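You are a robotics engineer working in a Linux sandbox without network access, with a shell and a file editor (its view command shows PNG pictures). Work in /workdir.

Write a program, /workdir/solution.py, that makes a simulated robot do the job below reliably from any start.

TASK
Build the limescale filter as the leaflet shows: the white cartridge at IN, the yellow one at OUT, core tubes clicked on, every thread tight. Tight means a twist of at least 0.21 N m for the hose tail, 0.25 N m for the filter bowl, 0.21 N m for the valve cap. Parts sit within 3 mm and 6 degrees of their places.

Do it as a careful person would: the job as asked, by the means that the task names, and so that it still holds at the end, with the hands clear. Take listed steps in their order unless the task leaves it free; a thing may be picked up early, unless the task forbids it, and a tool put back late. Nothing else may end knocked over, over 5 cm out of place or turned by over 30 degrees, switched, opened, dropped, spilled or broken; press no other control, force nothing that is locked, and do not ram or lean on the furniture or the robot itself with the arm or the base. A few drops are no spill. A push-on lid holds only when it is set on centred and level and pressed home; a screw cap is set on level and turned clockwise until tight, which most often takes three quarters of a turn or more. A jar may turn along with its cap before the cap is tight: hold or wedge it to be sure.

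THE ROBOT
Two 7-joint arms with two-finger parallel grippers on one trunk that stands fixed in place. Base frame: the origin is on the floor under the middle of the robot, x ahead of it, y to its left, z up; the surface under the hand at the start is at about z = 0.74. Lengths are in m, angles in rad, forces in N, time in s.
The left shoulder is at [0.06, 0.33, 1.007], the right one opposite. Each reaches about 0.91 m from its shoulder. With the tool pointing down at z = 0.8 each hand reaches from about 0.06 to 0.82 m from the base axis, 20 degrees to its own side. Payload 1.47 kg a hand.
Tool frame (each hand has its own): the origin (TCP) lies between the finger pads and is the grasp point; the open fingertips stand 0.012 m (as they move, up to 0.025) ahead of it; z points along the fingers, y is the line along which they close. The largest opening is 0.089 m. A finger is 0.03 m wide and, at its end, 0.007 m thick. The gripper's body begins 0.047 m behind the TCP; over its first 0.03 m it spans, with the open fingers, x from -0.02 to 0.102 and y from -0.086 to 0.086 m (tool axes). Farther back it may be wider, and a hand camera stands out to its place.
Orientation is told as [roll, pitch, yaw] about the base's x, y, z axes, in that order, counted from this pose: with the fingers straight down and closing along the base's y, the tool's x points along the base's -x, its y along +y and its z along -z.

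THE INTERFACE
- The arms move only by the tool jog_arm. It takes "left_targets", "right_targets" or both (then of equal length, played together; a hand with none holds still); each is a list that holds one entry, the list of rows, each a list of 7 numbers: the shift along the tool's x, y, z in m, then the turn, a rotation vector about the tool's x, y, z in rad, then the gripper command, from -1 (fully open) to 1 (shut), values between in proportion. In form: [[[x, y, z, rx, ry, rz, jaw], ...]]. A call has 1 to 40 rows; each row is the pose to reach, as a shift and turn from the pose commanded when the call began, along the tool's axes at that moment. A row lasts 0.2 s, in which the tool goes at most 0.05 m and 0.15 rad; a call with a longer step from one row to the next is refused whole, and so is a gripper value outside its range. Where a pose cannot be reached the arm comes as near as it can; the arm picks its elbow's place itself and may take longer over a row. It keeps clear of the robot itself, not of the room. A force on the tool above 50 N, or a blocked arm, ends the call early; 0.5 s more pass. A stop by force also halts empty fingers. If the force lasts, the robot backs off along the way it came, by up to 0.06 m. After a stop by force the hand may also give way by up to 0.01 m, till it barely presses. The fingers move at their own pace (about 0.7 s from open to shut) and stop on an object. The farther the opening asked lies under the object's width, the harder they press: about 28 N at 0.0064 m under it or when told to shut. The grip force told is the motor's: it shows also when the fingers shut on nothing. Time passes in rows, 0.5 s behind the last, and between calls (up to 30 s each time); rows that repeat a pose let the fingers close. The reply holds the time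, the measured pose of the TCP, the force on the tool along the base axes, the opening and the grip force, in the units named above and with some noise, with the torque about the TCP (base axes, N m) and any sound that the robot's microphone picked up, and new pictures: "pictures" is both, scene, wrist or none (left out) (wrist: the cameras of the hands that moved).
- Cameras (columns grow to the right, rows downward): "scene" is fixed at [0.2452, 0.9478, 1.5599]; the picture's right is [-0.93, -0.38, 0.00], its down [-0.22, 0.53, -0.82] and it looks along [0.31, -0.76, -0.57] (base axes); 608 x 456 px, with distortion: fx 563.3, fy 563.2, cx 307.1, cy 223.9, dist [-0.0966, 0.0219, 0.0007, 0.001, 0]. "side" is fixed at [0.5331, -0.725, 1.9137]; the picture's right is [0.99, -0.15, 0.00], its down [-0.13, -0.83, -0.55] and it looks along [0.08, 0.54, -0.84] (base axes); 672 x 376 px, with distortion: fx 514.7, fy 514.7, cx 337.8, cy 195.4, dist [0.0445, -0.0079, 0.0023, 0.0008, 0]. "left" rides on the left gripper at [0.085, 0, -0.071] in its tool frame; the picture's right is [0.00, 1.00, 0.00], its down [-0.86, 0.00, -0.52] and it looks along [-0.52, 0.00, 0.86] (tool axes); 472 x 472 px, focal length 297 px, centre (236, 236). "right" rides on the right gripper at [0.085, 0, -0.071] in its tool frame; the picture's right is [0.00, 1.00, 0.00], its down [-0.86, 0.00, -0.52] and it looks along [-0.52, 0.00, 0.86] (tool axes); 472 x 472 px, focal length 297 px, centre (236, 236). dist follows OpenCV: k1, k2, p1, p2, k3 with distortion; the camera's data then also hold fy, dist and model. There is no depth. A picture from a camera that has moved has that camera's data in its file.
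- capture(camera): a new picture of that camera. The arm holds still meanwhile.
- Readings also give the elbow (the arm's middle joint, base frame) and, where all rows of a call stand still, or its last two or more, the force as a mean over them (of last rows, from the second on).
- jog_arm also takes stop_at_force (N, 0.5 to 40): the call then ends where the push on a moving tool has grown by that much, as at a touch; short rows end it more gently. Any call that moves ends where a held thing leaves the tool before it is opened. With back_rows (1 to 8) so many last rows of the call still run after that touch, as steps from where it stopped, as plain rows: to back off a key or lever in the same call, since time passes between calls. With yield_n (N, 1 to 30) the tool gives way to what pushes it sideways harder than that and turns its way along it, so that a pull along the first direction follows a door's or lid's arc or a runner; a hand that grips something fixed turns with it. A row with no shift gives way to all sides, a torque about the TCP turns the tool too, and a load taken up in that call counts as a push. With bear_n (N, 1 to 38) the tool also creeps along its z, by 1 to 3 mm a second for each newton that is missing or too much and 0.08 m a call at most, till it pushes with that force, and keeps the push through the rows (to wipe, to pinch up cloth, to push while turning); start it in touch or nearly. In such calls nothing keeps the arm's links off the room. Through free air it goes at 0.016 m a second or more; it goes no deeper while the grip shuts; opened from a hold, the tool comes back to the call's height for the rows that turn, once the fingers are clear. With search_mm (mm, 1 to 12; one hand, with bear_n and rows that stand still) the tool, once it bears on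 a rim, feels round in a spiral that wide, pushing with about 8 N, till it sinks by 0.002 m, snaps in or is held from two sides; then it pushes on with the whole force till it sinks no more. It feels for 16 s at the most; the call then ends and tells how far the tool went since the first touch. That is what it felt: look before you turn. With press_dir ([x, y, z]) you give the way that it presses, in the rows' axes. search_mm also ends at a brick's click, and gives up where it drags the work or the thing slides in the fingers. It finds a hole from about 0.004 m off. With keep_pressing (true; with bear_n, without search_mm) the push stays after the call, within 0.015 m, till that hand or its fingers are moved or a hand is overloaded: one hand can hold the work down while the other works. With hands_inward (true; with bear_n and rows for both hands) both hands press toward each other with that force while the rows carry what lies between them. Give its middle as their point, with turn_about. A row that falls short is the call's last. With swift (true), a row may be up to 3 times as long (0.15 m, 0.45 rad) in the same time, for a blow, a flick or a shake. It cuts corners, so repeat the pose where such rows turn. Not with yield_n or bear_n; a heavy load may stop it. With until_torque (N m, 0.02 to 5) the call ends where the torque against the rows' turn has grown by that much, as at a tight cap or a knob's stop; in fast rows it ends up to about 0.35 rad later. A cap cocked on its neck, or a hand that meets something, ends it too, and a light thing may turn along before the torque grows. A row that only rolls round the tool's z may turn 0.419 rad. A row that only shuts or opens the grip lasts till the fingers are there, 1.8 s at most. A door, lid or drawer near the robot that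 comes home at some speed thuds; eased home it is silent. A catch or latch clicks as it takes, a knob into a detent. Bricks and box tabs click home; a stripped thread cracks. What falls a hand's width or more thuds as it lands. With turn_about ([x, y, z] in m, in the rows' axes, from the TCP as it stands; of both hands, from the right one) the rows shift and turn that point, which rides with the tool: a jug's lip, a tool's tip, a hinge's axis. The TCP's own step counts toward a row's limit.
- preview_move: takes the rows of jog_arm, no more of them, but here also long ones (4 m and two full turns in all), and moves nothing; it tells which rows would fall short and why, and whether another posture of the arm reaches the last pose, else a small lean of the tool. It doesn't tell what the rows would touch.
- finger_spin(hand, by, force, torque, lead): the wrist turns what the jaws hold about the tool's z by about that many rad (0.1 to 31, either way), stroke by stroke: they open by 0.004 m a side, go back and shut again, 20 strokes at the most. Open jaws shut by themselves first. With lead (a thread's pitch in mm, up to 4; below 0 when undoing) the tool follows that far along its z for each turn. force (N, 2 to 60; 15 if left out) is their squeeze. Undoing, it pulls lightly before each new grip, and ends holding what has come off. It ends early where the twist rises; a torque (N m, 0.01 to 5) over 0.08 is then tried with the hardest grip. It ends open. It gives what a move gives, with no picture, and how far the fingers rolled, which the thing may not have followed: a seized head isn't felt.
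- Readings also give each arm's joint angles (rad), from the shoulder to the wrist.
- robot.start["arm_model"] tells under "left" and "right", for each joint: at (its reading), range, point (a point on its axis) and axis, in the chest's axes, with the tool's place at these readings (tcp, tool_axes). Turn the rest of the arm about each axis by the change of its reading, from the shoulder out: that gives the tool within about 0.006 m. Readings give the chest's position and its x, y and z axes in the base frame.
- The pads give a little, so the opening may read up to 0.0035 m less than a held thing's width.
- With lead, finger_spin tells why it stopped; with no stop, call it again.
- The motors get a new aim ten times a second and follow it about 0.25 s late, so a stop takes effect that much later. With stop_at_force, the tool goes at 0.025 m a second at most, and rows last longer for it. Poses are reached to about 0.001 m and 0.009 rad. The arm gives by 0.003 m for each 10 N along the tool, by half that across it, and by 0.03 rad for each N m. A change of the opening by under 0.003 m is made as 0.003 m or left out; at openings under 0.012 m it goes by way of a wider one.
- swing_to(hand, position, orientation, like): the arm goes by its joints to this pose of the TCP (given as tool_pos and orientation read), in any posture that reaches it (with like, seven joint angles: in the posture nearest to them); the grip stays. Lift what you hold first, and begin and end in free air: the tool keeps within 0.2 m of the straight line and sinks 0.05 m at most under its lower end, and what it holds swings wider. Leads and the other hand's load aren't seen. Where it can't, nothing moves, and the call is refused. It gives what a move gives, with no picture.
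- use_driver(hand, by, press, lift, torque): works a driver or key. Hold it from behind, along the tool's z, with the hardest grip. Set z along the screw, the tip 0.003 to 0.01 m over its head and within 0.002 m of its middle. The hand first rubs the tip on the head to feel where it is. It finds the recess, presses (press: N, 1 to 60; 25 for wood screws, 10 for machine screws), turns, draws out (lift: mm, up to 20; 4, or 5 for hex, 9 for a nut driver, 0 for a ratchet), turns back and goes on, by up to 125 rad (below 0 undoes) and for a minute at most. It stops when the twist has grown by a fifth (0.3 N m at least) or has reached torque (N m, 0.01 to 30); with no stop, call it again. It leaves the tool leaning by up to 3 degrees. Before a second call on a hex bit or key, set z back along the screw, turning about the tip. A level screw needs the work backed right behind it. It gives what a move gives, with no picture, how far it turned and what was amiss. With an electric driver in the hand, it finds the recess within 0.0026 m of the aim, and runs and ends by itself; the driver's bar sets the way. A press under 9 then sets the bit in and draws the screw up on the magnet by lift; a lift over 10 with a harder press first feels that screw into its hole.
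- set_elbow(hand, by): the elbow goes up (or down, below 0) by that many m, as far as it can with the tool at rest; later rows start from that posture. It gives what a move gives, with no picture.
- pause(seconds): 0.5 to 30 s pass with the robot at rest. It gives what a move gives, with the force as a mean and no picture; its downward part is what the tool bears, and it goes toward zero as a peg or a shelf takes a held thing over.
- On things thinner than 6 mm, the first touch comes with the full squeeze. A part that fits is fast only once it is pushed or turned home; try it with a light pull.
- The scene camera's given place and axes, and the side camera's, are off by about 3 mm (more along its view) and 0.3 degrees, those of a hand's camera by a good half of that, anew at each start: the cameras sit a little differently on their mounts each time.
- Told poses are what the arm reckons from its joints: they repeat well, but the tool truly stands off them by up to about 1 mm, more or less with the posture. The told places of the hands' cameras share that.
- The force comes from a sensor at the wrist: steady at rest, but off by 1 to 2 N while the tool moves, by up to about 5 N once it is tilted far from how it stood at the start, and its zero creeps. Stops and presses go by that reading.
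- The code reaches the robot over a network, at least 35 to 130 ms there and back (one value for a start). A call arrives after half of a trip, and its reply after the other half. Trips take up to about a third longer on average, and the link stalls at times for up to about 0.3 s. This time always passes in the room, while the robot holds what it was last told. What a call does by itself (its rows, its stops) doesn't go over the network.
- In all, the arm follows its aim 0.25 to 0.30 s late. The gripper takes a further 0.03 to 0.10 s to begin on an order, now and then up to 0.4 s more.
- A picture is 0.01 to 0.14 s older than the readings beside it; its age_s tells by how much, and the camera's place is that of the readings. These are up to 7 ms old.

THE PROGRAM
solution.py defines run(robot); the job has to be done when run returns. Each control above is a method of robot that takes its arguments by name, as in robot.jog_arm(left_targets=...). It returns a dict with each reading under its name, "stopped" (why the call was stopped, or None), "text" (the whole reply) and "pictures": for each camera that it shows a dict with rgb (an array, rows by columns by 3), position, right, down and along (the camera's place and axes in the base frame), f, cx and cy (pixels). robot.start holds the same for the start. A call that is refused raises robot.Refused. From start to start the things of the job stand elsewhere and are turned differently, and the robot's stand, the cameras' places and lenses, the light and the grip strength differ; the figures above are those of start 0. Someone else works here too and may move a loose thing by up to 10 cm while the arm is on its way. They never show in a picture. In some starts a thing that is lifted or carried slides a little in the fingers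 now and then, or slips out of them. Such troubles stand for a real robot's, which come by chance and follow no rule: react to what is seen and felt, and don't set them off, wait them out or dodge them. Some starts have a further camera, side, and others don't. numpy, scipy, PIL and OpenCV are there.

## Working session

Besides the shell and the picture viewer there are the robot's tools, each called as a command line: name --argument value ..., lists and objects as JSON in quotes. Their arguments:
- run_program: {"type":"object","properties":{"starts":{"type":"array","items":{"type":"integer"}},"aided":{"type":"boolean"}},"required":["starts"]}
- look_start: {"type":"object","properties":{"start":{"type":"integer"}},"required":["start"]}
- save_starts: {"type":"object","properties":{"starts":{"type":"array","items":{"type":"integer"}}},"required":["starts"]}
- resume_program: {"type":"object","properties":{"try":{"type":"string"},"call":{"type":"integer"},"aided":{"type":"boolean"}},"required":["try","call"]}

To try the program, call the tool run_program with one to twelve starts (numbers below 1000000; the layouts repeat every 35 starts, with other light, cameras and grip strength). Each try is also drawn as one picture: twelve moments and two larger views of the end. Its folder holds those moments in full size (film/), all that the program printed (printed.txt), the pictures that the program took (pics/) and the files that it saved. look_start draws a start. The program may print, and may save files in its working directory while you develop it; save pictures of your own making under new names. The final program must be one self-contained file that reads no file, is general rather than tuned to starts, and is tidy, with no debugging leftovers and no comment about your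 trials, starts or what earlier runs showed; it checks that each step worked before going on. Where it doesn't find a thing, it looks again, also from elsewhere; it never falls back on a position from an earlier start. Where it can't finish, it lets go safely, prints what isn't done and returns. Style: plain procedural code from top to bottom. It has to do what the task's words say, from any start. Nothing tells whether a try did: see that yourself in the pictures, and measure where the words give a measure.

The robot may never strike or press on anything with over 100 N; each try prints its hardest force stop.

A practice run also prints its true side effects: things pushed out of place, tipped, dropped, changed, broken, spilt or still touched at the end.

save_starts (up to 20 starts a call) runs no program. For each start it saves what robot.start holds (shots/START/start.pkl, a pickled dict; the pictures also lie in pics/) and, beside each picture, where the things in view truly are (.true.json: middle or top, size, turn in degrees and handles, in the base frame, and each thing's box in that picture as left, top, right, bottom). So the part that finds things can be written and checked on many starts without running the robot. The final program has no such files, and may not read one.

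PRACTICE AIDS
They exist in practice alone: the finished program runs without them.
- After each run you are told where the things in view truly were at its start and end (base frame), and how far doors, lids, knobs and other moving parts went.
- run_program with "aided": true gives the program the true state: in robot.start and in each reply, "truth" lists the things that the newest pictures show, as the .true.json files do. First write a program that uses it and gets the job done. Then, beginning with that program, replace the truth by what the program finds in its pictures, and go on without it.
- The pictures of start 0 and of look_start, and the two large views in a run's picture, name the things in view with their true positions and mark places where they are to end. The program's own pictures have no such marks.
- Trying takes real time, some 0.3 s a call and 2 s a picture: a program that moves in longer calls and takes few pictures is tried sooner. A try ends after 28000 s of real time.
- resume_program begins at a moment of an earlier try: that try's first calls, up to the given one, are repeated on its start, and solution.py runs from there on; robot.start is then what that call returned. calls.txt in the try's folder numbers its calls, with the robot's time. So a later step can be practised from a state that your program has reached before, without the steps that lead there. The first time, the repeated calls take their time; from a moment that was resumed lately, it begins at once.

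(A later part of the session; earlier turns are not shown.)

```bash
cd /workdir && cat src/d_plan.py src/e_look.py
```

```text
# ---------------------------------------------------------------- choosing grips and places


def grip_width(kind):
    return 0.0108 if kind == 'gasket' else 2 * FITTING[kind].grip[0]


def open_width(kind):
    return grip_width(kind) + (0.012 if kind == 'gasket' else 0.016)


def up_in_tool(slant):
    """A direction in the tool frame that slants from the fingers' line toward the camera."""
    return np.array([np.sin(slant), 0, -np.cos(slant)])


def ways_down(part):
    """How a part held like this (tool frame) can be set down, the best first.

    Each is a merit, the tool's slant, and how far the hand then stays above the part's lowest point.
    """
    slant = np.arctan2(part.axis[0], -part.axis[2])
    local, room = hand_points(round(open_width(part.kind), 3))
    options = [(3 - 4 * left, slant - np.sign(slant) * left)
               for left in np.arange(0, min(FITTING[part.kind].rights_itself, abs(slant)) + 1e-6, 0.07)]
    options.append((0, slant - np.copysign(np.pi / 2, slant)))
    return [(merit - 0.3 * abs(lean), lean,
             (local @ up_in_tool(lean) - room).min() - (rims(part) @ up_in_tool(lean)).min())
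            for merit, lean in options if -1.06 < -lean < 1.06]


def straight_hold(kind):
    """The part in the tool frame when it is held upright in the usual way; a gasket is held by its wall."""
    middle = tip_length(grip_width(kind)) + FITTING[kind].tips - LENGTH[kind] / 2
    return new_part(kind, [0, 0.0226 * (kind == 'gasket'), middle], -UP)


@cache
def holds(kind, straight):
    """Ways to hold a part, by its slant in the fingers: its axis, its middles (tool frame) and their merits."""
    tip, usual = tip_length(grip_width(kind)), straight_hold(kind).middle
    if kind == 'gasket':
        return [(-UP, np.array([usual, usual * [1, -1, 1]]), np.full(2, 3.0))]
    if straight:
        return [(-UP, usual[None], np.array([3.0]))]
    _, low, high = FITTING[kind].grip
    found = []
    for slant in np.radians(np.arange(-172.5, 180.1, 7.5)):
        axis, middles = up_in_tool(slant), box(np.arange(-0.04, 0.0401, 0.0015), [0], np.arange(-0.05, 0.04, 0.0015) + tip)
        spine = middles[:, None] + (np.linspace(low, high, 31)[:, None] - LENGTH[kind] / 2) * axis
        on_pad = (np.abs(spine[..., 0]) < 0.0135) & (spine[..., 2] < tip - 0.001) & (spine[..., 2] > tip - 0.033)
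        contact = on_pad.mean(axis=1) * (high - low)
        centred = new_part(kind, [0, 0, 0], axis)
        merits = np.full(len(middles), -np.inf)
        for merit, lean, room in ways_down(centred):
            merits = np.maximum(merits, np.where(room - middles @ up_in_tool(lean) > 0.0005, merit, -np.inf))
        depth = np.minimum(tip - spine[..., 2], 0.0145 - np.abs(spine[..., 0])).max(axis=1)
        merits += 1.5 * ramp(contact / min(high - low, 0.022), 0, 0.8) + ramp(depth, 0, 0.007) - 8 * np.linalg.norm(middles - [0, 0, tip - 0.012], axis=1)
        good = (contact > min(0.3 * (high - low), 0.012)) & (middles[:, 2] + rims(centred)[..., 2].min() > -0.03)
        good &= np.isfinite(merits)
        if good.any():
            order = np.flatnonzero(good)[np.argsort(-merits[good])]
            found.append((axis, middles[order], merits[order]))
    return found


def ease_of(hand, points, axes, gap, maps, rise):
    """How well the hand does at these points for room, reach and its wrist: 0 at best, minus infinity if not at all."""
    tight, roomy = maps
    reach = np.minimum(spare_reach(hand, points, axes), spare_reach(hand, points + rise * UP, axes))
    amount = np.abs(winding(hand, points, yaw_and_lean(axes)[0]) - np.pi)
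    possible = (clearance(tight, hand, points, axes, gap) > 0) & (reach > 0.001) & (amount < 2.55)
    crowding = sum(clearance(heights, hand, points, axes, gap) < 0 for heights in roomy)
    return np.where(possible, -0.4 * crowding - ramp(reach, 0.03, 0) - 0.6 * ramp(amount, 2.0, 2.6)
                    - ramp(reach, 0.3, 0.45) - 2 * ramp(wrist_bend(hand, points, axes), 0.6, 0.1), -np.inf)


def clearance_maps(but=None):
    """Height maps widened by the least margin, and by more comfortable ones."""
    heights = height_map(but)
    return cv2.dilate(heights, disc(0.002)), [cv2.dilate(heights, disc(margin)) for margin in (0.006, 0.012, 0.02)]


def approach(part, axes):
    """The offset from a grip to where the fingers are clear above the part, square to their closing line."""
    heading = unit(UP - axes[2, 1] * axes[:, 1])
    return heading * (np.ptp(rims(part) @ heading) * 0.65 + 0.025)


def grips(part, hands, straight):
    """Ways for these hands to take the part, the best first: merit, hand, pose, and the part in the tool frame."""
    maps, gap, found = clearance_maps(part), open_width(part.kind), []
    if part.kind == 'gasket':
        maps = maps[0] - 0.001, [heights - 0.001 for heights in maps[1]]
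    tips = hand_points(round(gap, 3))[0][:16]
    closings = spokes(32) @ across(part.axis)
    for (axis, middles, merits), closing in product(holds(part.kind, straight), closings[np.abs(closings[:, 2]) < 0.6]):
        axes = (np.column_stack([part.axis, closing, np.cross(part.axis, closing)])
                @ np.array([axis, [0, 1, 0], np.cross(axis, [0, 1, 0])]))
        lean = tilt_of(-axes[:, 2])
        if lean > 1.06:
            continue
        points = part.middle - middles @ axes.T
        ends = points[:, None] + tips @ axes.T
        free = np.flatnonzero((ends[..., 2] - maps[0][cells_of(ends)]).min(axis=1) > 0.0012)
        chosen = free[np.unique(np.geomspace(1, len(free), 10).astype(int)) - 1] if len(free) else free
        for hand in hands if len(chosen) else ():
            back = approach(part, axes)
            merit = merits[chosen] + ease_of(hand, points[chosen], axes, gap, maps, back[2] + 0.025)
            for share in 0.3, 0.6, 1:
                merit[clearance(maps[0], hand, points[chosen] + share * back, axes, gap) < 0] = -np.inf
            best = merit.argmax()
            sight = np.linspace(part.middle, points[chosen[best]] + back + axes @ CAMERA, 16)[2:]
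            hidden = (sight[:, 2] < maps[0][cells_of(sight)]).any()
            drawback = 0.5 * lean + 2 * abs(closing[2]) + 1.5 * hidden
            drawback += 2 * closing[0] ** 2 * (part.kind == 'gasket')  # along its sticks, the fingers rest on both
            if np.isfinite(merit[best]):
                found.append((merit[best] - drawback, hand, (points[chosen[best]], axes),
                              new_part(part.kind, middles[chosen[best]], axis)))
    return sorted(found, key=lambda grip: -grip[0])


def hands_for(kind, socket, head):
    """The hands that reach the socket with this part from straight above."""
    return [hand for hand in SIDE if reach_to(hand, kind, socket, head) > 0.001]


def reach_to(hand, kind, socket, head):
    fitting = FITTING[kind]
    return spare_reach(hand, spot_of(socket, head) + (max(fitting.gates[0], 0.82) + fitting.tips + 0.044) * UP)


def places(hand, users):
    """Where and how the held part can be set down on the bare table for one of the users, the best first."""
    held, maps = now.held[hand], clearance_maps()
    _, lean, _ = max(ways_down(held), key=lambda option: option[0] + 1000 * min(option[2], 0))
    up = up_in_tool(lean)
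    standing = up @ held.axis > 0.7
    room = ndimage.distance_transform_edt((now.bare > 0) & (maps[0] < TABLE + 0.001)) * CELL
    room = room[::8, ::8] - (RADIUS[held.kind] if standing else np.hypot(RADIUS[held.kind], LENGTH[held.kind] / 2))
    spots = CORNER + 8 * CELL * np.argwhere(room > 0.012)
    spots = np.column_stack([spots, np.full(len(spots), TABLE + held.middle @ up - (rims(held) @ up).min())])
    above = spots + 0.12 * UP
    merits = (2 * ramp(room[room > 0.012], 0.01, 0.055) - 2 * ramp(spots[:, 0], 0.40, 0.32)
              + ramp(now.inland[cells_of(spots)], 0.04, 0.14)
              + 0.5 * (np.minimum(*[spare_reach(user, above) for user in SIDE]) > 0.02)
              + 5 * (np.max([spare_reach(user, above) for user in users], axis=0) > 0.02)
              - np.linalg.norm(spots - pose(hand)[0], axis=1))
    found = []
    for yaw in np.arange(16) * np.pi / 8:
        axes = tool_axes(yaw) @ turn([0, lean, 0])
        points = spots - axes @ held.middle
        merit = merits + ease_of(hand, points + 0.003 * UP, axes, open_width(held.kind), maps, 0.06)
        if not standing:  # across the arm's line it is easiest to take up again
            merit -= 1.5 * np.abs(unit(spots - shoulder(hand)) @ axes @ held.axis)
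        found += [(merit[best], (points[best], axes)) for best in np.argsort(-merit)[:2] if np.isfinite(merit[best])]
    return [goal for _, goal in sorted(found, key=lambda place: -place[0])]


def descent(held, socket, axes):
    """The poses by which a hand, turned like this, brings the part that it holds down on the socket.

    A gasket's free side is dipped behind the neck first and drawn against it; then the held side swings down.
    """
    _, _, radius, _, rim = SOCKET[socket]
    if held.kind != 'gasket':
        point, fitting = seated(held.kind, socket).middle - axes @ held.middle, FITTING[held.kind]
        return [(point + (fitting.gates[0] + 0.012 - fitting.seat) * UP, axes), (point, axes)]
    level = turn(np.cross(axes @ held.axis, UP)) @ axes
    free = unit(level @ (held.middle * [1, 1, 0]) * [1, 1, 0])
    edge, poses = foot_of(held) + BORES['gasket'][0] * free @ level, []
    for tilt, out, depth in (0.22, 0.007, -0.008), (0.22, 0.007, 0.004), (0.22, -0.0025, 0.004), (0.11, -0.0025, 0.004):
        axes = turn(tilt * np.cross(UP, free)) @ level
        poses.append((spot_of(socket, now.head) + (radius + out) * free + (rim - depth) * UP - axes @ edge, axes))
    return poses


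def hover(hand, held, socket):
    """Takes the hand over the socket, turned so that it can go down there; returns how it is turned."""
    maps, gap, found = clearance_maps(), grip_width(held.kind) + 0.01, []
    for yaw in np.arange(32) * np.pi / 16:
        first, *_, last = descent(held, socket, tool_axes(yaw))
        merit = min(ease_of(hand, first[0], first[1], gap, maps, 0.007),
                    ease_of(hand, last[0] + (0.006 if held.kind == 'gasket' else 0.001) * UP, last[1], gap, maps, 0))
        roll = abs(winding(hand, first[0], yaw) - np.pi - reading(hand, 'joint angles')[6])
        found += [(merit - 0.05 * roll, yaw)] * bool(np.isfinite(merit))
    for _, yaw in sorted(found, reverse=True)[:8]:
        poses = descent(held, socket, tool_axes(yaw))
        if reachable(hand, poses):
            travel(hand, poses[0])
            return tool_axes(yaw)
    raise Trouble(f'the {hand} hand has no way to the {socket}')


# ---------------------------------------------------------------- knowing where things are


def sweep(amount):
    """Pictures of the whole table by both hands at once, wound by about that much; no sweep is quite like the last."""
    views, offset = [], 0.03 * (now.sweeps % 3)
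    now.sweeps += 1
    for x, y in (0.45, 0.125), (0.45, 0.365), (0.68, 0.365), (0.66, 0.125):
        for hand in SIDE:
            limber_up(hand)
        goals = {hand: wound(hand, [x - offset, 0.05 + SIDE[hand] * y, 1.0], amount + 12 * offset) for hand in SIDE}
        follow({hand: way(hand, pose(hand), goals[hand]) for hand in SIDE})
        views += [look(hand) for hand in SIDE]
    return views


def views_around(hand, place, height):
    """Pictures of the place from three sides."""
    offset = place[:2] - shoulder(hand)[:2]
    spot = np.append(shoulder(hand)[:2] + offset * min(1, 0.675 / np.linalg.norm(offset)), height)
    views = []
    for amount in (0.4, 1.9, 3.4)[::1 if reading(hand, 'joint angles')[6] < -1 else -1]:
        if reachable(hand, [wound(hand, spot, amount)]):
            travel(hand, wound(hand, spot, amount))
            views.append(look(hand))
    return views


def nearest_hand(place):
    return min(SIDE, key=lambda hand: np.linalg.norm(place[:2] - shoulder(hand)[:2]))


def find_head():
    """Finds the head and fits each hand's camera on it; returns the pictures taken."""
    now.opening = dict.fromkeys(SIDE, WIDEST)
    views = sweep(LOOKING_OUT)
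    head = search_head(views)
    if head is None:
        raise Trouble('the head is not in view')
    for hand in SIDE:
        views += views_around(hand, head, 0.93 if not now.fitted else 0.96)
        hide(views, solids_of(seated(*step, head) for step in now.fitted if step[0] != 'gasket'))
        head, share = fit_mount(head, [view for view in views if view.hand == hand])
        log('mount', hand, head.round(4), round(share, 2), (now.mount_error[hand] * 1000).round(1), 'sag', mm(now.sag))  #D
        if share < 0.4:
            raise Trouble('the head is not where it seemed to be')
    now.head, now.head_known = head, True
    return views


def missing_kinds():
    """The parts that are neither fitted, nor held, nor known to stand anywhere."""
    kinds = [kind for kind, socket in STEPS if (kind, socket) not in now.fitted]
    for part in now.loose + [held for held in now.held.values() if held]:
        kinds.remove(part.kind)
    return kinds


def confirm(part, fallen):
    """Corrects the part's pose from close pictures; tells whether they show it."""
    views = views_around(nearest_hand(part.middle), part.middle, 0.95)
    hide(views, surroundings(part))
    guesses = [resting_pose(part.kind, part.middle, views, 16)]
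    if fallen:
        hide(views, look_alikes(part.kind) + surroundings(part)[len(head_solids(now.head)):])
        guesses.append(fallen_pose(part.kind, part.middle, views))
    seen, merit = max(((seen, merit - doubt(seen)) for seen, merit in guesses), key=lambda guess: guess[1])
    log('   confirm', describe(part), '->', describe(seen), round(merit, 2), len(views))  #D
    if merit > 0.7:
        part.middle, part.axis = seen.middle, seen.axis
    return merit > 0.7


def add_parts(views, least, fallen):
    """Adds the missing parts that the pictures show; a doubtful one is first looked at from close by."""
    refuted = []
    for _ in range(4):
        known = now.loose + now.phantoms + refuted + [seated(*step) for step in now.fitted]
        found = search_parts(missing_kinds(), views, known, least, fallen)
        now.loose += found
        log('found', ' '.join(describe(part) for part in found), 'missing', missing_kinds())  #D
        doubted = [part for part in found if not part.sure and not confirm(part, fallen)]
        now.loose = [part for part in now.loose if not any(part is other for other in doubted)]
        refuted += doubted
        if not doubted:
            return


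def drop_moved(views):
    """Forgets the parts that the pictures no longer show in their places."""
    for part in now.loose:
        hide(views, look_alikes(part.kind) + surroundings(part)[len(head_solids(now.head)):])
        near = views_of(part, views, 3)
        seen, merit = sharpen(part, near)
        if len(near) > 1 and (merit < 0.6 or np.linalg.norm(seen.middle - part.middle) > 0.004):
            log('   moved', describe(part), describe(seen), round(merit, 2), len(near))  #D
            now.loose = [other for other in now.loose if other is not part]


def survey():
    """Finds the head, the parts and the free table."""
    now.loose, now.first_views = [], []
    views = find_head()
    map_ground(views[:8], [])
    add_parts(views, least=0.55, fallen=False)
    map_ground(views[:8], surroundings())
    hide(views, surroundings())
    now.first_views = [] if missing_kinds() else views


def find_missing():
    """Looks for lost parts: around the place where one was last seen, then all over the table."""
    views, place, now.lost_at = [], now.lost_at, None
    if missing_kinds() and place is not None:
        views = views_around(nearest_hand(place), place, 0.97)
        drop_moved(views)
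        add_parts(views, least=0.75, fallen=True)
    for amount, least in (LOOKING_OUT, 0.75), (LOOKING_BACK, 0.55):
        if missing_kinds():
            views += sweep(amount)
            drop_moved(views)
            add_parts(views, least, fallen=True)
    if missing_kinds():
        now.first_views = []


def lose(part):
    """Marks the part as one that has to be looked for."""
    now.loose = [other for other in now.loose if other is not part]
    now.lost_at = part.middle


def forget(part, why):
    lose(part)
    raise Trouble(f'the {part.kind} {why}')


def check_neighbours(view, place, but=None):
    """Makes sure that the parts near the place still are where they were."""
    for part in now.loose:
        if part is not but and np.linalg.norm((part.middle - place)[:2]) < 0.13:
            hide([view], surroundings(part))
            value, share = likeness(scan([part], [view], 6)[0], [view])
            log('   near', part.kind, round(value, 2), round(share, 2)) if value < 0.35 and share > 0.5 else None  #D
            if share > 0.7 and value < 0.12:
                forget(part, 'has been moved')
    hide([view], [])


def see_again(part, view):
    """Corrects the part's pose from a close picture; tells whether it has hardly changed."""
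    distance = np.linalg.norm(part.middle - view.eye)
    hide([view], [solid for solid in surroundings(part)[2:] if np.linalg.norm(solid.mean(axis=0) - view.eye) < distance])
    if likeness(part, [view])[1] < 0.2:
        log('   hidden', describe(part))  #D
        return True
    starts = [new_part(part.kind, part.middle + [x, y, 0], part.axis) for x, y in 0.004 * spokes(6)]
    seen, merit = max((sharpen(start, [view]) for start in [part, scan([part], [view], 10)[0], *starts]),
                      key=lambda guess: guess[1])
    log('   again', describe(part), '->', describe(seen), round(merit, 2)); overlay(view, [part, seen])  #D
    if merit < 0.45:
        forget(part, 'is not where it was')
    same = np.linalg.norm(seen.middle - part.middle) < 0.005 and seen.axis @ part.axis > 0.985
    part.middle, part.axis = seen.middle, seen.axis
    return same


def see_head(view, socket):
    """Corrects the head's place from a close picture, most exactly at this socket."""
    parts = now.loose + [seated(*step) for step in now.fitted if step[0] != 'gasket']
    hide([view], solids_of(parts) + (solids_of([held_part(view.hand)]) if now.held[view.hand] else []))
    head, share = fit_head(now.head, [view], 0.002, (5, 4, 3, 2, 1.5))
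    if share < 0.45:
        head, share = max((head, share), fit_head(now.head, [view], 0.006, (16, 12, 8, 6, 4, 3, 2, 1.5)),
                          key=lambda guess: guess[1])
    before = now.head  #D
    if share < 0.25:
        now.head_known = False
        log('   head share', share); overlay(view, [], head)  #D
        raise Trouble('the head is not where it was')
    now.head = fit_head(head, [view], 0.001, (2, 1.5), socket)[0]
    log('   head', round(share, 2), mm(spot_of(socket, head) - spot_of(socket, before)), mm(spot_of(socket, now.head) - spot_of(socket, head)), 'yaw %.4f' % now.head[2])  #D
    overlay(view, [held_part(view.hand)] if now.held[view.hand] else [], now.head)  #D


def held_part(hand):
    """The part in the hand, in the base frame."""
    (point, axes), held = pose(hand), now.held[hand]
    return new_part(held.kind, point + axes @ held.middle, axes @ held.axis)


def hold_as(hand, part):
    point, axes = pose(hand)
    now.held[hand] = new_part(part.kind, (part.middle - point) @ axes, part.axis @ axes)


def see_held(view):
    """Corrects the held part's place beside the fingers."""
    view.free[:-22] = 1
    before = now.held[view.hand]  #D
    seen, share = fit_part(held_part(view.hand), [view], [0.0015, 0.001, 0.0001], [0.002] * 3, frame=view.tool[1])
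    hold_as(view.hand, seen)
    log('   held', mm(now.held[view.hand].middle), mm(now.held[view.hand].middle - before.middle), now.held[view.hand].axis.round(3), round(share, 2)); overlay(view, [seen])  #D


def see_slide(view):
    """Follows the held part if it has slid or turned in the fingers."""
    view.free[:-22] = 1
    part, axes = held_part(view.hand), pose(view.hand)[1]
    guesses = [fit_part(new_part(part.kind, part.middle - slide * UP, part.axis), [view], [0.0002, 0.0005, 0.002],
                        [0.003, 0.03, 0.003], frame=axes) for slide in np.arange(0, 0.013, 0.003)]
    merits = [share + likeness(seen, [view])[0] - 0.1 * (index > 0) for index, (seen, share) in enumerate(guesses)]
    seen = guesses[int(np.argmax(merits))][0]
    log('   slide', mm((seen.middle - part.middle) @ axes), (seen.axis @ axes).round(3), np.round(merits, 2))  #D
    if np.linalg.norm(seen.middle - part.middle) > 0.002 or seen.axis @ part.axis < np.cos(0.05):
        hold_as(view.hand, seen)


def shows_seated(view, kind, socket):
    """Whether the picture shows the part in its seat."""
    hide([view], head_solids(now.head)[2:] if kind == 'gasket' else [])
    part = seated(kind, socket)
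    seen, share = fit_part(part, [view], [0.0005, 0.0005, 0.002], [0.005] * 3)
    log('   seated', kind, mm(seen.middle - part.middle), round(share, 2), np.round(likeness(seen, [view]), 2)); overlay(view, [seen])  #D
    return share + likeness(seen, [view])[0] > (1.27 if kind == 'gasket' else 0.7)
```

```bash
cd /workdir && sed -n 1,330p src/b_see.py
```

```text
# ---------------------------------------------------------------- pictures


def aim(view, error):
    """Sets the camera's place and axes from the told ones and the error of its mount."""
    eye, axes = view.told
    view.eye, view.axes = eye + axes @ error[:3], axes @ turn(error[3:])


def project(view, points):
    local = (points - view.eye) @ view.axes
    return view.centre + view.focal * local[..., :2] / np.maximum(local[..., 2:], 0.005)


def fill(image, pixels, value):
    """Paints the convex hull of these pixel positions."""
    corners = np.round(np.clip(pixels, -3000, 3000) * 8).astype(np.int32)
    cv2.fillConvexPoly(image, cv2.convexHull(corners), value, cv2.LINE_8, 3)


def covered(view, solids, margin):
    """The pixels that these solids cover, and those within the margin."""
    image = np.zeros(view.image.shape[:2], np.uint8)
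    for solid in solids:
        if ((solid - view.eye) @ view.axes[:, 2]).max() > 0.01:
            fill(image, project(view, solid), 1)
    return cv2.dilate(image, np.ones((2 * margin + 1,) * 2, np.uint8)) > 0


def colours(rgb, hand, clear, height):
    """For each colour of the job, how much each pixel has it, from 0 to 1, in a picture taken from this height."""
    image = cv2.GaussianBlur(rgb.astype(np.float32) / 255, (0, 0), 0.8)
    red, green, blue = cv2.split(image)
    table = (green > 1.03 * red) & (green > 1.1 * blue) & (green < 1.5 * blue) & (green > 0.25)
    if table.sum() > 15000:
        seen = np.median(image[table][::20], axis=0)
        now.balance[hand] = (np.array([0.78, 1.0, 0.81]) * seen[1] / seen).astype(np.float32)
    image = image * (1 + (now.balance[hand] - 1) * ramp(green, 1.0, 0.6)[..., None]) + 0.02  # highlights stay white
    hue, saturation, value = cv2.split(cv2.cvtColor(image, cv2.COLOR_RGB2HSV))
    hue = (hue + 40) % 360 - 40

    def hued(low, high, soft):
        return ramp(hue, low - soft, low + soft) * ramp(hue, high + soft, high - soft)

    leafy = hued(85, 165, 10) * ramp(saturation, 0.08, 0.15)
    plain = ramp(saturation, 0.36, 0.24) * (1 - leafy)
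    # Brightness counts against that of the mat nearby; the table is about twice as bright.
    least = image.min(axis=2)
    level, ground = (least / (1 + 0.8 * leafy))[4::8, 4::8], (clear & (saturation < 0.35))[4::8, 4::8]
    level = np.where(ground, level, np.percentile(level[ground], 40) if ground.any() else 0.3)
    level = cv2.blur(ndimage.percentile_filter(level, 35, 15).astype(np.float32), (5, 5))
    gain = least / cv2.resize(np.clip(level, 0.17, 0.42), least.shape[::-1])
    lit = value * (cv2.blur(leafy, (121, 121)) + 0.1) / (cv2.blur(leafy * value, (121, 121)) + 0.05)
    warm = hued(16, 66, 5) * ramp(saturation, 0.22, 0.42) * ramp(value, 0.08, 0.14)
    nearby = (int(7.5 / max(height - MAT - 0.03, 0.1)),) * 2
    glint = ramp(value, 0.89, 0.95) * (1 - leafy) * ramp(cv2.blur(warm, nearby), 0.04, 0.12)
    tint = {
        'red': hued(-22, 14, 4) * ramp(saturation, 0.3, 0.5) * ramp(value, 0.08, 0.14),
        'warm': np.maximum(warm, 0.8 * glint),
        'green': leafy * np.maximum(ramp(saturation, 0.27, 0.36) * ramp(lit, 0.7, 0.9), ramp(lit, 1.15, 1.3)),
        'blue': hued(200, 245, 6) * ramp(saturation, 0.38, 0.52),
        'glass': np.maximum(hued(170, 240, 10) * ramp(saturation, 0.07, 0.14), 0.6 * plain * ramp(gain, 1.5, 2)),
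        'white': plain * ramp(gain, 1.15, 1.7),
        'grey': plain * np.maximum(ramp(gain, 1.1, 1.4), ramp(cv2.blur(leafy, (31, 31)), 0.2, 0.4)),
        'mat': plain * ramp(gain, 1.6, 1.3),
        'table': leafy,
        'any': np.ones_like(gain),
    }
    return {name: np.asarray(share, np.float32) for name, share in tint.items()}


def make_view(hand, picture, position, rotation, gap):
    """A hand camera's picture with its geometry, its colours and the pixels that the fingers leave clear."""
    left, _, right = np.linalg.svd(np.column_stack([picture['right'], picture['down'], picture['along']]))
    view = SimpleNamespace(hand=hand, told=(np.array(picture['position']), left @ right), focal=picture['f'],
                           centre=np.array([picture['cx'], picture['cy']]) - 0.5, tool=(position, rotation),
                           image=cv2.GaussianBlur(picture['rgb'].astype(np.float32), (0, 0), 0.6))
    aim(view, now.mount_error[hand])
    view.clear = ~covered(view, [position + solid @ rotation.T for solid in finger_solids(gap)], 3)
    view.clear[-22:] = False
    view.tint = colours(picture['rgb'], hand, view.clear, view.eye[2])
    view.free = view.clear.astype(np.float32)
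    return view


def hide(views, solids):
    """Leaves out of the views what these solids cover."""
    for view in views:
        view.free = (view.clear & ~covered(view, solids, 2)).astype(np.float32)


def from_above(views, colour, height):
    """The share of the views that show the colour at each cell of the grid at this height."""
    total, count = np.zeros(GRID, np.float32), np.zeros(GRID, np.float32)
    for view in views:
        lens = np.array([[view.focal, 0, view.centre[0]], [0, view.focal, view.centre[1]], [0, 0, 1]])
        plane = np.column_stack([[0, CELL, 0], [CELL, 0, 0], np.append(CORNER, height) - view.eye])
        for target, image in (total, view.tint[colour] * view.free), (count, view.free):
            target += cv2.warpPerspective(image, lens @ view.axes.T @ plane, GRID[::-1],
                                          flags=cv2.INTER_LINEAR | cv2.WARP_INVERSE_MAP)
    return total / np.maximum(count, 0.5)


def cells_of(points):
    """Row and column of the grid under each point."""
    cells = np.round((np.asarray(points)[..., :2] - CORNER) / CELL).astype(int)
    return np.clip(cells[..., 0], 0, GRID[0] - 1), np.clip(cells[..., 1], 0, GRID[1] - 1)


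def fill_grid(grid, points, value):
    fill(grid, ((points[:, :2] - CORNER) / CELL)[:, ::-1], value)


def disc(radius):
    size = int(round(radius / CELL))
    return cv2.getStructuringElement(cv2.MORPH_ELLIPSE, (2 * size + 1,) * 2)


def climb(score, start, steps, halvings):
    """Pattern search for the values with the best score."""
    best, steps = np.array(start, float), np.array(steps, float)
    top = score(best)
    for _ in range(halvings):
        for _ in range(6):
            before = top
            for index, sign in product(np.flatnonzero(steps), (1, -1)):
                trial = best.copy()
                trial[index] += sign * steps[index]
                value = score(trial)
                if value > top:
                    best, top = trial, value
            if top < before + 0.003:
                break
        steps = steps / 2
    return best, top


# ---------------------------------------------------------------- fitting outlines to edges


def nearest_edges(view, pixels, normals, reach):
    """Along each normal, the offset in pixels of the likeliest edge, and how clear it is."""
    offsets = np.arange(-reach - 1, reach + 1.01, 0.5)
    spots = (pixels[:, None] + offsets[:, None] * normals[:, None]).astype(np.float32)
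    profile = cv2.remap(view.image, spots[..., 0], spots[..., 1], cv2.INTER_CUBIC, borderMode=cv2.BORDER_REPLICATE)
    slope, offsets = np.linalg.norm(profile[:, 2:] - profile[:, :-2], axis=2), offsets[2:-2]
    before, here, after = slope[:, :-2], slope[:, 1:-1], slope[:, 2:]
    merit = ((here >= before) & (here >= after)) * np.minimum(here, 60) * np.exp(-0.85 * (offsets / reach) ** 2)
    best = np.arange(len(pixels)), merit.argmax(axis=1)
    shift = 0.5 * (before - after)[best] / np.minimum((before - 2 * here + after)[best], -1e-6)
    return offsets[best[1]] + 0.5 * np.clip(shift, -1, 1), ramp(here[best], 3, 23) * (merit[best] > 0)


def is_free(view, pixels):
    rows, columns = view.free.shape
    column, row = np.round(np.clip(pixels, 0, [columns - 1, rows - 1])).astype(int).T
    return (view.free[row, column] > 0) & (pixels > 3).all(axis=1) & (pixels < [columns - 4, rows - 4]).all(axis=1)


def fit_edges(views, outline, spread, reaches):
    """The changes, each about as likely as its spread, that lay an outline on the pictures' edges.

    outline(changes, view) gives pixels, pixels a little further along the outline, and their weights.
    Also returns the share of the outline in view that has an edge on it.
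    """
    changes, spread = np.zeros(len(spread)), np.array(spread, float)
    for reach in reaches:
        gaps, slopes, weights, expected = [], [], [], 1e-6
        for view in views:
            pixels, further, weight = outline(changes, view)
            weight = weight * is_free(view, pixels)
            used = weight > 0
            if not used.any():
                continue
            normals = unit(further - pixels)[used, ::-1] * [1, -1]
            gap, clearness = nearest_edges(view, pixels[used], normals, reach)
            moves = [(outline(changes + step, view)[0] - pixels)[used] for step in np.diag(spread * 1e-3)]
            slopes.append((np.array(moves) * normals).sum(axis=2).T / 1e-3)
            gaps.append(gap)
            weights.append(weight[used] * clearness)
            expected += weight.sum()
        if not gaps:
            return changes, 0.0
        gaps, slopes, weights = np.concatenate(gaps), np.vstack(slopes), np.concatenate(weights)
        step = np.zeros(len(spread))
        for _ in range(6):
            trust = weights / (1 + ((slopes @ step - gaps) / (0.25 * reach + 0.1)) ** 2)
            step = np.linalg.solve((slopes.T * trust) @ slopes + np.eye(len(spread)),
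                                   (slopes.T * trust) @ gaps - changes / spread)
        changes = changes + step * spread
    return changes, float(weights[np.abs(slopes @ step - gaps) < 0.8].sum() / expected)


@cache
def circle(centre, radius, count=32):
    """Points of a level circle and its direction at each."""
    around = np.column_stack([spokes(count), np.zeros(count)])
    return np.array(centre) + radius * around, around[:, [1, 0, 2]] * [-1, 1, 0]


def line(start, end, count):
    start, end = np.array(start), np.array(end)
    return start + np.linspace(0.08, 0.92, count)[:, None] * (end - start), np.tile(unit(end - start), (count, 1))


def part_outline(part, view):
    """The part's rims and sides in the picture, with no weight where the part itself hides them."""
    foot, shape = foot_of(part), SHAPE[part.kind]
    height = (view.eye - foot) @ part.axis
    toward = view.eye - foot - height * part.axis
    distance = np.linalg.norm(toward) + 1e-9
    frame = np.array([toward / distance, np.cross(part.axis, toward / distance), part.axis])
    pieces = []
    for radius, low, high, colour in shape:
        chamfer, rounding = min(0.0005, (high - low) / 8), 0.0015 * (colour == 'glass')
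        x = min(radius / distance, 1) * radius
        y = np.sqrt(radius ** 2 - x ** 2)
        pieces += [circle((0, 0, low + chamfer), radius), circle((0, 0, high - chamfer), radius - rounding)]
        pieces += [line([x, side * y, low], [x, side * y, high], int((high - low) / 0.002) + 1) for side in (1, -1)]
    pieces += [circle((0, 0, z), bore) for z, bore in zip((0, LENGTH[part.kind]), BORES.get(part.kind, ())) if bore]
    points, along = (np.vstack(column) for column in zip(*pieces))
    rays, seen = np.array([distance, 0, height]) - points, np.ones(len(points))
    for radius, low, high, _ in shape:
        a, b = (rays[:, :2] ** 2).sum(axis=1) + 1e-12, (points[:, :2] * rays[:, :2]).sum(axis=1)
        square = b * b - a * ((points[:, :2] ** 2).sum(axis=1) - (radius - 2e-4) ** 2)
        root = np.sqrt(np.maximum(square, 0))
        ends = (np.array([[low + 6e-4], [high - 6e-4]]) - points[:, 2]) / (rays[:, 2] + 1e-12)
        enter = np.maximum(np.maximum((-b - root) / a, ends.min(axis=0)), 0)
        seen[(square > 0) & (enter < np.minimum((root - b) / a, ends.max(axis=0)))] = 0
    points = foot + points @ frame
    return project(view, points), project(view, points + 1e-4 * along @ frame), seen


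def fit_part(part, views, shift_spread, tilt_spread, reaches=(4, 3, 2, 1.5), frame=np.eye(3)):
    """The part, shifted and turned along the frame's axes onto the pictures' edges, and the share that fits."""
    def moved(changes):
        return new_part(part.kind, part.middle + frame @ changes[:3], turn(frame @ changes[3:]) @ part.axis)

    changes, share = fit_edges(views, lambda changes, view: part_outline(moved(changes), view),
                               [*shift_spread, *tilt_spread], reaches)
    return moved(changes), share


# ---------------------------------------------------------------- finding the head


def head_edges():
    """The head's rims and top edges in its own frame: points and directions."""
    pieces = []
    for name, (x, y, outer, inner, top) in SOCKET.items():
        pieces += [circle((x, y, top), outer), circle((x, y, top), inner)]
        if 'neck' in name:
            pieces.append(circle((x, y, 0.791), 0.00316, 12))
    x0, x1, y0, y1 = BLOCK_SIDES
    corners = [[x0, y0], [x1, y0], [x1, y1], [x0, y1], [x0, y0]]
    for start, end, count in zip(corners, corners[1:], (30, 10, 30, 10)):
        pieces.append(line([*start, BLOCK - 0.0024], [*end, BLOCK - 0.0024], count))
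    return [np.vstack(column) for column in zip(*pieces)]


HEAD_POINTS, HEAD_ALONG = head_edges()


def head_outline(head, view, socket=None):
    """The head's edges in the picture; with a socket, those near it count the most."""
    distance = np.linalg.norm(HEAD_POINTS[:, :2] - SOCKET[socket][:2], axis=1) if socket else np.zeros(len(HEAD_POINTS))
    return (project(view, on_head(HEAD_POINTS, head)), project(view, on_head(HEAD_POINTS + 1e-4 * HEAD_ALONG, head)),
            1 / (1 + (distance / 0.04) ** 2))


def fit_head(head, views, spread, reaches, socket=None):
    """The head laid on the pictures' edges, and the share of its outline that fits."""
    changes, share = fit_edges(views, lambda changes, view: head_outline(head + changes, view, socket),
                               [spread, spread, 6 * spread], reaches)
    return head + changes, share


def finger_outline(view):
    """The ends and the far edges of the wide open fingers' pads in the picture."""
    (point, axes), tip, far = view.tool, tip_length(WIDEST) - 0.0003, -0.0148
    pieces = [line([far, pad, tip], end, 10) for pad in (WIDEST / 2, -WIDEST / 2)
              for end in ([0.012, pad, tip], [far, pad, tip - 0.025])]
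    points, along = (np.vstack(column) @ axes.T for column in zip(*pieces))
    return project(view, point + points), project(view, point + points + 1e-4 * along), np.full(len(points), 0.3)


def fit_mount(head, views):
    """Learns from the head and the open fingers how one hand's camera sits on its mount; returns the head."""
    def outline(changes, view):
        aim(view, changes[4:])
        if view.free.all():
            return finger_outline(view)
        view.eye = view.eye + changes[3] * UP  # the hand's told height is a little off, too
        return head_outline(head + changes[:3], view)

    unmasked = [SimpleNamespace(**{**vars(view), 'free': np.ones_like(view.free)}) for view in views]
    changes, _ = fit_edges(views + unmasked, outline, [0.003, 0.003, 0.02, 0.001] + [0.002] * 3 + [0.003] * 3,
                           (8, 6, 5, 4, 3, 3, 2, 2, 1.5))
    now.sag = changes[3]  #D
    for view in views:
        now.mount_error[view.hand] = changes[4:]
        aim(view, changes[4:])
    return fit_head(head + changes[:3], views, 0.001, (2,))


def search_head(views):
    """The blue block with brass ports; the valve port, off its middle line, tells IN from OUT."""
    hide(views, [])
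    blue, brass = from_above(views, 'blue', BLOCK), from_above(views, 'warm', 0.790)
    brass = cv2.blur(brass, (9, 9))
    x0, x1, y0, y1 = BLOCK_SIDES
    inside = box(np.linspace(x0 + 0.004, x1 - 0.004, 24), np.linspace(y0 + 0.004, y1 - 0.004, 8), [0])
    outside = np.vstack([box(np.linspace(x0, x1, 24), [y0 - 0.02, y1 + 0.02], [0]),
                         box([x0 - 0.015, x1 + 0.015], np.linspace(y0, y1, 8), [0])])
    ports = [[x, y, 0] for name, (x, y, *_) in SOCKET.items() if 'port' in name]

    def score(head):
        return (blue[cells_of(on_head(inside, head))].mean() - blue[cells_of(on_head(outside, head))].mean()
                + brass[cells_of(on_head(ports, head))].mean())

    mass = cv2.GaussianBlur(blue, (0, 0), 0.05 / CELL)
    middle = CORNER + CELL * np.array(np.unravel_index(mass.argmax(), GRID))
    found = [climb(score, [*middle, yaw], [0.016, 0.016, 0.16], 5) for yaw in np.arange(12) * np.pi / 6]
    head, value = max(found, key=lambda result: result[1])
    return head if value > 0.6 else None


# ---------------------------------------------------------------- finding the parts
```

```bash
cd /workdir && sed -n 330,602p src/b_see.py
```

```text
def to_patch(view, middle, points):
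    """Where points show in a patch of the picture around the middle, in mm at the middle's distance."""
    return (project(view, points) - project(view, middle)) * ((middle - view.eye) @ view.axes[:, 2]) / view.focal * 1000


def patch(view, middle, half, image):
    """The part of an image that lies within so many mm around the middle."""
    scale = view.focal / max((middle - view.eye) @ view.axes[:, 2], 0.01) / 1000
    corner = project(view, middle) - scale * half
    return cv2.warpAffine(image, np.array([[scale, 0, corner[0]], [0, scale, corner[1]]]), (2 * half + 1,) * 2,
                          flags=cv2.INTER_LINEAR | cv2.WARP_INVERSE_MAP)


def patch_size(kind):
    return int(1150 * np.hypot(RADIUS[kind], LENGTH[kind] / 2)) + 6


def stencils(part, view):
    """In a patch around the part: the pixels of each of its cylinders, and a band around them all."""
    shape, half, foot = SHAPE[part.kind], patch_size(part.kind), foot_of(part)
    label, height = np.zeros((2 * half + 1,) * 2, np.uint8), (view.eye - foot) @ part.axis
    pixels = to_patch(view, part.middle, rims(part)) + half
    for index in sorted(range(len(shape)), key=lambda i: -abs(shape[i][1] + shape[i][2] - 2 * height)):
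        fill(label, pixels[index], index + 1)
    bore = BORES.get(part.kind, (0, 0))[int(height > 0)]
    if bore and not 0 < height < LENGTH[part.kind]:
        hole = foot + part.axis * LENGTH[part.kind] * (height > 0) + bore * SPOKES @ across(part.axis)
        fill(label, to_patch(view, part.middle, hole) + half, 0 if part.kind == 'gasket' else 9)
    band = (cv2.dilate(label, np.ones((9, 9), np.uint8)) > 0) & (label == 0)
    return [(label == index + 1).astype(np.float32) for index in range(len(shape))], band.astype(np.float32)


def likeness(part, views):
    """How well the part's colours fill its outline and stop there (1 at best), and in how many views."""
    half, total, count = patch_size(part.kind), 0.0, 0.0
    for view in views:
        insides, band = stencils(part, view)
        free, value, weights = patch(view, part.middle, half, view.free), 0.0, 1e-6
        for inside, (_, _, _, colour) in zip(insides, SHAPE[part.kind]):
            tint = patch(view, part.middle, half, view.tint[colour]) * free
            area = np.vdot(inside, free)
            weight = area ** 0.5 * (0.5 if colour == 'grey' else 1)
            value += weight * (np.vdot(inside, tint) / (area + 1) - np.vdot(band, tint) / (np.vdot(band, free) + 1))
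            weights += weight
        share = (np.vdot(sum(insides), free) / (sum(insides).sum() + 1)) ** 2
        total, count = total + share * value / weights, count + share
    return float(total / (count + 0.05)), float(count)


def views_of(part, views, count):
    """The nearest views that show the part."""
    nearest = sorted(views, key=lambda view: np.linalg.norm(view.eye - part.middle))
    return [view for view in nearest if is_free(view, project(view, rims(part)[0])).mean() > 0.6][:count]


def scan(poses, views, span):
    """Each pose shifted by up to span mm on the level to where it explains the most; the best come first."""
    kind, middle = poses[0].kind, poses[0].middle
    shifts = box(*[np.arange(-span, span + 1, 1 + span // 15) / 1000] * 2, [0])
    half, play = patch_size(kind), int(1.3 * span) + 16
    colours_of_kind = [solid[3] for solid in SHAPE[kind]]
    scores = np.zeros((len(poses), len(shifts)))
    for view in views:
        evidence = {colour: patch(view, middle, half + play, (view.tint[colour] - 0.4) * view.free)
                    for colour in colours_of_kind}
        for score, part in zip(scores, poses):
            insides, band = stencils(part, view)
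            band *= 600 * RADIUS[kind] * LENGTH[kind] * 1000 / (band.sum() + 1) / len(insides)
            match = sum(cv2.matchTemplate(evidence[colour], inside - band, cv2.TM_CCORR) * (0.4 if colour == 'grey' else 1)
                        for inside, colour in zip(insides, colours_of_kind))
            spots = (to_patch(view, middle, part.middle + shifts) + play).astype(np.float32)
            score += cv2.remap(match, spots[None], None, cv2.INTER_LINEAR, borderMode=cv2.BORDER_REPLICATE)[0]
    order = np.argsort(-scores.max(axis=1))
    return [new_part(kind, poses[i].middle + shifts[scores[i].argmax()], poses[i].axis) for i in order]


def floor_at(point):
    return float(now.floor[cells_of(point)])


def resting(kind, place, axis, raised=0):
    """A part that rests at this place in this attitude, so far above the floor."""
    part = new_part(kind, [place[0], place[1], 0], axis)
    points = rims(part).reshape(-1, 3)
    part.middle[2] = (now.floor[cells_of(points)] - points[:, 2]).max() + raised
    return part


def attitudes(kind):
    """The directions in which a part's axis may come to rest."""
    if kind in ('gasket', 'ring'):
        return [UP]
    ends = 1 if kind in EITHER_WAY_UP else 2
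    tilts = [np.pi / 2] + [1.92] * (kind == 'tail')
    return [UP, -UP][:ends] + [direction(yaw, tilt) for yaw in np.arange(8 * ends) * np.pi / 8 for tilt in tilts]


def colour_match(kind, views, height):
    """For each cell, how well the views agree on the kind's first colour at this height, over about its width."""
    radius, _, _, colour = SHAPE[kind][0]
    outer = disc(radius + 0.008).astype(np.float32)
    distance = CELL * np.hypot(*(np.indices(outer.shape) - len(outer) // 2))
    inner = ((distance <= radius) & (distance >= (kind == 'gasket') * 0.022)).astype(np.float32)
    kernel = inner / inner.sum() - 1.2 * (outer - inner) / (outer - inner).sum()
    return cv2.filter2D(from_above(views, colour, height) ** 1.5, -1, kernel) * now.area


def peaks(match, count):
    cells = np.argwhere((match == cv2.dilate(match, disc(0.022))) & (match > 0.04))
    return sorted(map(tuple, cells), key=lambda cell: -match[cell])[:count]


def resting_seeds(kind, views, count):
    """Places where such a part may stand or lie on the floor."""
    radius, low, high, _ = SHAPE[kind][0]
    base = (TABLE + MAT) / 2
    heights = [0.014] if kind == 'gasket' else [0.8 * low + 0.2 * high, high]
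    standing = np.mean([colour_match(kind, views, base + height) for height in heights], axis=0)
    match = np.maximum(standing, colour_match(kind, views, base + min(radius, high)))
    return [CORNER + CELL * np.array(cell) for cell in peaks(match, count)]


def fallen_seeds(kind, views, count):
    """Points at any height where such a part may have come to rest."""
    heights = np.arange(MAT, 0.83, 0.008)
    matches = np.array([colour_match(kind, views, height) for height in heights])
    return [np.append(CORNER + CELL * np.array(cell), heights[matches[:, cell[0], cell[1]].argmax()])
            for cell in peaks(matches.max(axis=0), count)]


def open_at_top(part, views):
    """Whether the pictures show the dark opening of a cap or tube at the end that is taken for its top."""
    bore, around, evidence = BORES[part.kind][0], SPOKES @ across(part.axis), 0.0
    for view, end in product(views, (-1, 1)):
        centre = part.middle + end * part.axis * LENGTH[part.kind] / 2
        facing = end * unit(view.eye - centre) @ part.axis
        pixels = project(view, centre + np.array([0.6 * bore * around, (bore + RADIUS[part.kind]) / 2 * around]))
        if facing > 0.3 and is_free(view, pixels[1]).all():
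            inside, wall = cv2.remap(view.image, pixels.astype(np.float32), None, cv2.INTER_LINEAR).mean(axis=2)
            evidence += end * facing * (np.clip(1 - np.median(inside / (wall + 1)), 0, 0.5) - 0.2)
            now.ends = getattr(now, 'ends', []) + [(end, round(facing, 2), round(1 - np.median(inside / (wall + 1)), 2))]  #D
    return evidence > 0.03


def sharpen(part, views, free=False):
    """The part fitted to the edges, and its merit by colour and edges together; a free part is not on the floor."""
    uneven = free or np.ptp(now.floor[cells_of(part.middle + 1.3 * (rims(part) - part.middle))]) > 0.001
    tilt = 0.1 if free or 0.7 < tilt_of(part.axis) < 2.5 or (uneven and part.kind == 'ring') else 0.002
    part, share = fit_part(part, views, [0.002, 0.002, 0.001 if uneven else 0.0002], [tilt] * 3)
    if part.kind in ('cap', 'tube') and open_at_top(part, views):
        part, share = fit_part(new_part(part.kind, part.middle, -part.axis), views, [0.001, 0.001, 0.0001], [0.002] * 3)
    return part, likeness(part, views)[0] + 0.5 * share - 0.1 * (part.axis[2] < -0.7)


def resting_pose(kind, place, views, span):
    """The likeliest pose of such a part on the floor within span mm of the place, and its merit."""
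    views, guesses = views_of(resting(kind, place, UP), views, 5), [((resting(kind, place, UP), 0.0), 0)]
    for raised in (0, STICKS) if kind == 'gasket' else (0,):
        poses = scan([resting(kind, place, axis, raised) for axis in attitudes(kind)], views, span)[:4]
        if max(likeness(part, views)[0] for part in poses) > 0.15:
            poses = scan([resting(kind, part.middle, part.axis, raised) for part in poses], views, 6)[:3]
            guesses += [(sharpen(part, views), bonus) for part, bonus in zip(poses, (0.08, 0.03, 0))]
    return max(guesses, key=lambda guess: guess[0][1] + guess[1])[0]


def fallen_pose(kind, point, views):
    """The likeliest pose of such a part near the point in any attitude, and its merit, a little less for that."""
    _, low, high, _ = SHAPE[kind][0]
    views, guesses = views_of(new_part(kind, point), views, 4), [(new_part(kind, point), 0.0)]
    axes = [direction(2 * np.pi * step / count, ring * np.pi / 6)
            for ring, count in enumerate([1, 6, 12, 16, 12, 6, 1][:4 if kind in EITHER_WAY_UP else 7])
            for step in range(count)]

    def moved(part, changes):
        return new_part(kind, part.middle + changes[:3], part.axis + changes[3:] @ across(part.axis))

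    poses = [new_part(kind, point + (LENGTH[kind] - low - high) / 2 * axis, axis) for axis in axes]
    for part in scan(poses, views, 28)[:4]:
        if likeness(part, views)[0] > 0.1:
            changes, _ = climb(lambda changes: likeness(moved(part, changes), views)[0], np.zeros(5),
                               [0.005] * 3 + [0.2] * 2, 3)
            seen, merit = sharpen(moved(part, changes), views, free=True)
            guesses.append((seen, merit - 0.1 - 30 * max(TABLE - 0.002 - rims(seen)[..., 2].min(), 0)))
    return max(guesses, key=lambda guess: guess[1])


def overlap(one, other):
    """Whether two parts would take up the same room."""
    spines = [part.middle + np.linspace(-1, 1, 7)[:, None] * max(LENGTH[part.kind] / 2 - RADIUS[part.kind], 0) * part.axis
              for part in (one, other)]
    distance = np.linalg.norm(spines[0][:, None] - spines[1], axis=2).min()
    return distance < max(RADIUS[one.kind], RADIUS[other.kind]) + 0.003


def solids_of(parts):
    return [solid for part in parts for solid in rims(part)]


def look_alikes(kind):
    """The pieces of the head that have colours like this kind's: its ports and the plate's rim, or all of it."""
    solids, (x0, x1, y0, y1) = head_solids(now.head), PLATE_SIDES
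    strips = [box([x0, x1], [y0, BLOCK_SIDES[2]], [MAT]), box([x0, x1], [BLOCK_SIDES[3], y1], [MAT]),
              box([x0, BLOCK_SIDES[0]], [y0, y1], [MAT]), box([BLOCK_SIDES[1], x1], [y0, y1], [MAT])]
    return {'warm': solids[2:5], 'white': [on_head(strip, now.head) for strip in strips],
            'glass': solids}.get(SHAPE[kind][0][3], [])


def doubt(part):
    """What speaks against a part here: that the place looked like it from the first, or else that it has toppled."""
    if now.first_views:
        return max(likeness(part, views_of(part, now.first_views, 4))[0] - 0.1, 0)
    return 0.25 * (LENGTH[part.kind] > 0.06 and part.kind != 'bowl' and tilt_of(part.axis) > 0.7)


def gap_under(part, heights):
    """How far the part would float over what could bear it."""
    ends = rims(part).reshape(-1, 2, len(SPOKES), 3)
    points = np.concatenate([ends, ends.mean(axis=1, keepdims=True)], axis=1)
    return (points[..., 2] - heights[cells_of(points)]).min()


def candidates(kind, views, known, count, fallen):
    """Poses and merits of so many things that may be parts of this kind, on the floor or fallen anywhere."""
    hide(views, head_solids(now.head) + solids_of(known))
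    guesses = [resting_pose(kind, place, views, 28) for place in resting_seeds(kind, views, count)]
    if fallen:
        hide(views, look_alikes(kind) + solids_of(known))
        guesses += [fallen_pose(kind, point, views) for point in fallen_seeds(kind, views, count)]
    heights = cv2.dilate(height_map() - now.clutter.astype(np.float32), disc(0.008))
    return [(part, merit - doubt(part) - ramp(gap_under(part, heights), 0.01, 0.03))
            for part, merit in guesses if merit > 0.5]


def search_parts(kinds, views, known, least, fallen):
    """Finds parts of the listed kinds, other than the known ones; the clear ones then make way for the rest."""
    missing, found = list(kinds), []
    for enough, count in (0.95, 2), (0.75, 4), (0.55, 8):
        guesses = [guess for kind in sorted(set(missing)) if enough >= least
                   for guess in candidates(kind, views, known + found, count * missing.count(kind), fallen and count > 2)]
        for part, merit in sorted(guesses, key=lambda guess: -guess[1]):
            if merit > enough and part.kind in missing and not any(overlap(part, other) for other in known + found):
                missing.remove(part.kind)
                found.append(part)
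                part.sure = merit > 0.8 and len(views_of(part, views, 2)) == 2
                part.merit = merit  #D
        now.candidates = getattr(now, 'candidates', []) + guesses  #D
    return found


def map_ground(views, solids):
    """Maps the bare table, the floor's height, where parts may be, and how high other things may rise."""
    hide(views, solids)
    table, mat = from_above(views, 'table', TABLE), from_above(views, 'mat', MAT)
    now.bare = cv2.morphologyEx((table > 0.4).astype(np.uint8), cv2.MORPH_OPEN, disc(0.006))
    top, board = np.zeros(GRID, np.uint8), np.zeros(GRID, np.uint8)
    fill(top, cv2.findNonZero(now.bare)[:, 0], 1)
    labels, _ = ndimage.label(cv2.morphologyEx(top * (mat > 0.5), cv2.MORPH_OPEN, disc(0.004)))
    dark = labels == np.bincount(labels[labels > 0]).argmax()
    fill(board, cv2.boxPoints(cv2.minAreaRect(cv2.findNonZero(dark.astype(np.uint8)))), 1)
    board = cv2.dilate(board, disc(0.004))
    now.floor = np.where(board, MAT, TABLE)
    now.bare[board > 0] = 0
    ground = board | now.bare
    now.inland = CELL * ndimage.distance_transform_edt(top)
    seen = from_above(views, 'any', TABLE) > 0.5
    unseen = ~seen & (now.inland > 0.03).any(axis=0)
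    now.area = cv2.erode(top | unseen, disc(0.012)) * cv2.morphologyEx(ground | unseen, cv2.MORPH_CLOSE, disc(0.07))
    other = top * (1 - ground) * seen
    other = cv2.dilate(cv2.morphologyEx(other, cv2.MORPH_OPEN, disc(0.024)), disc(0.016)) * other
    now.clutter = 2.5 * CELL * ndimage.distance_transform_edt(1 - ground) * other
```

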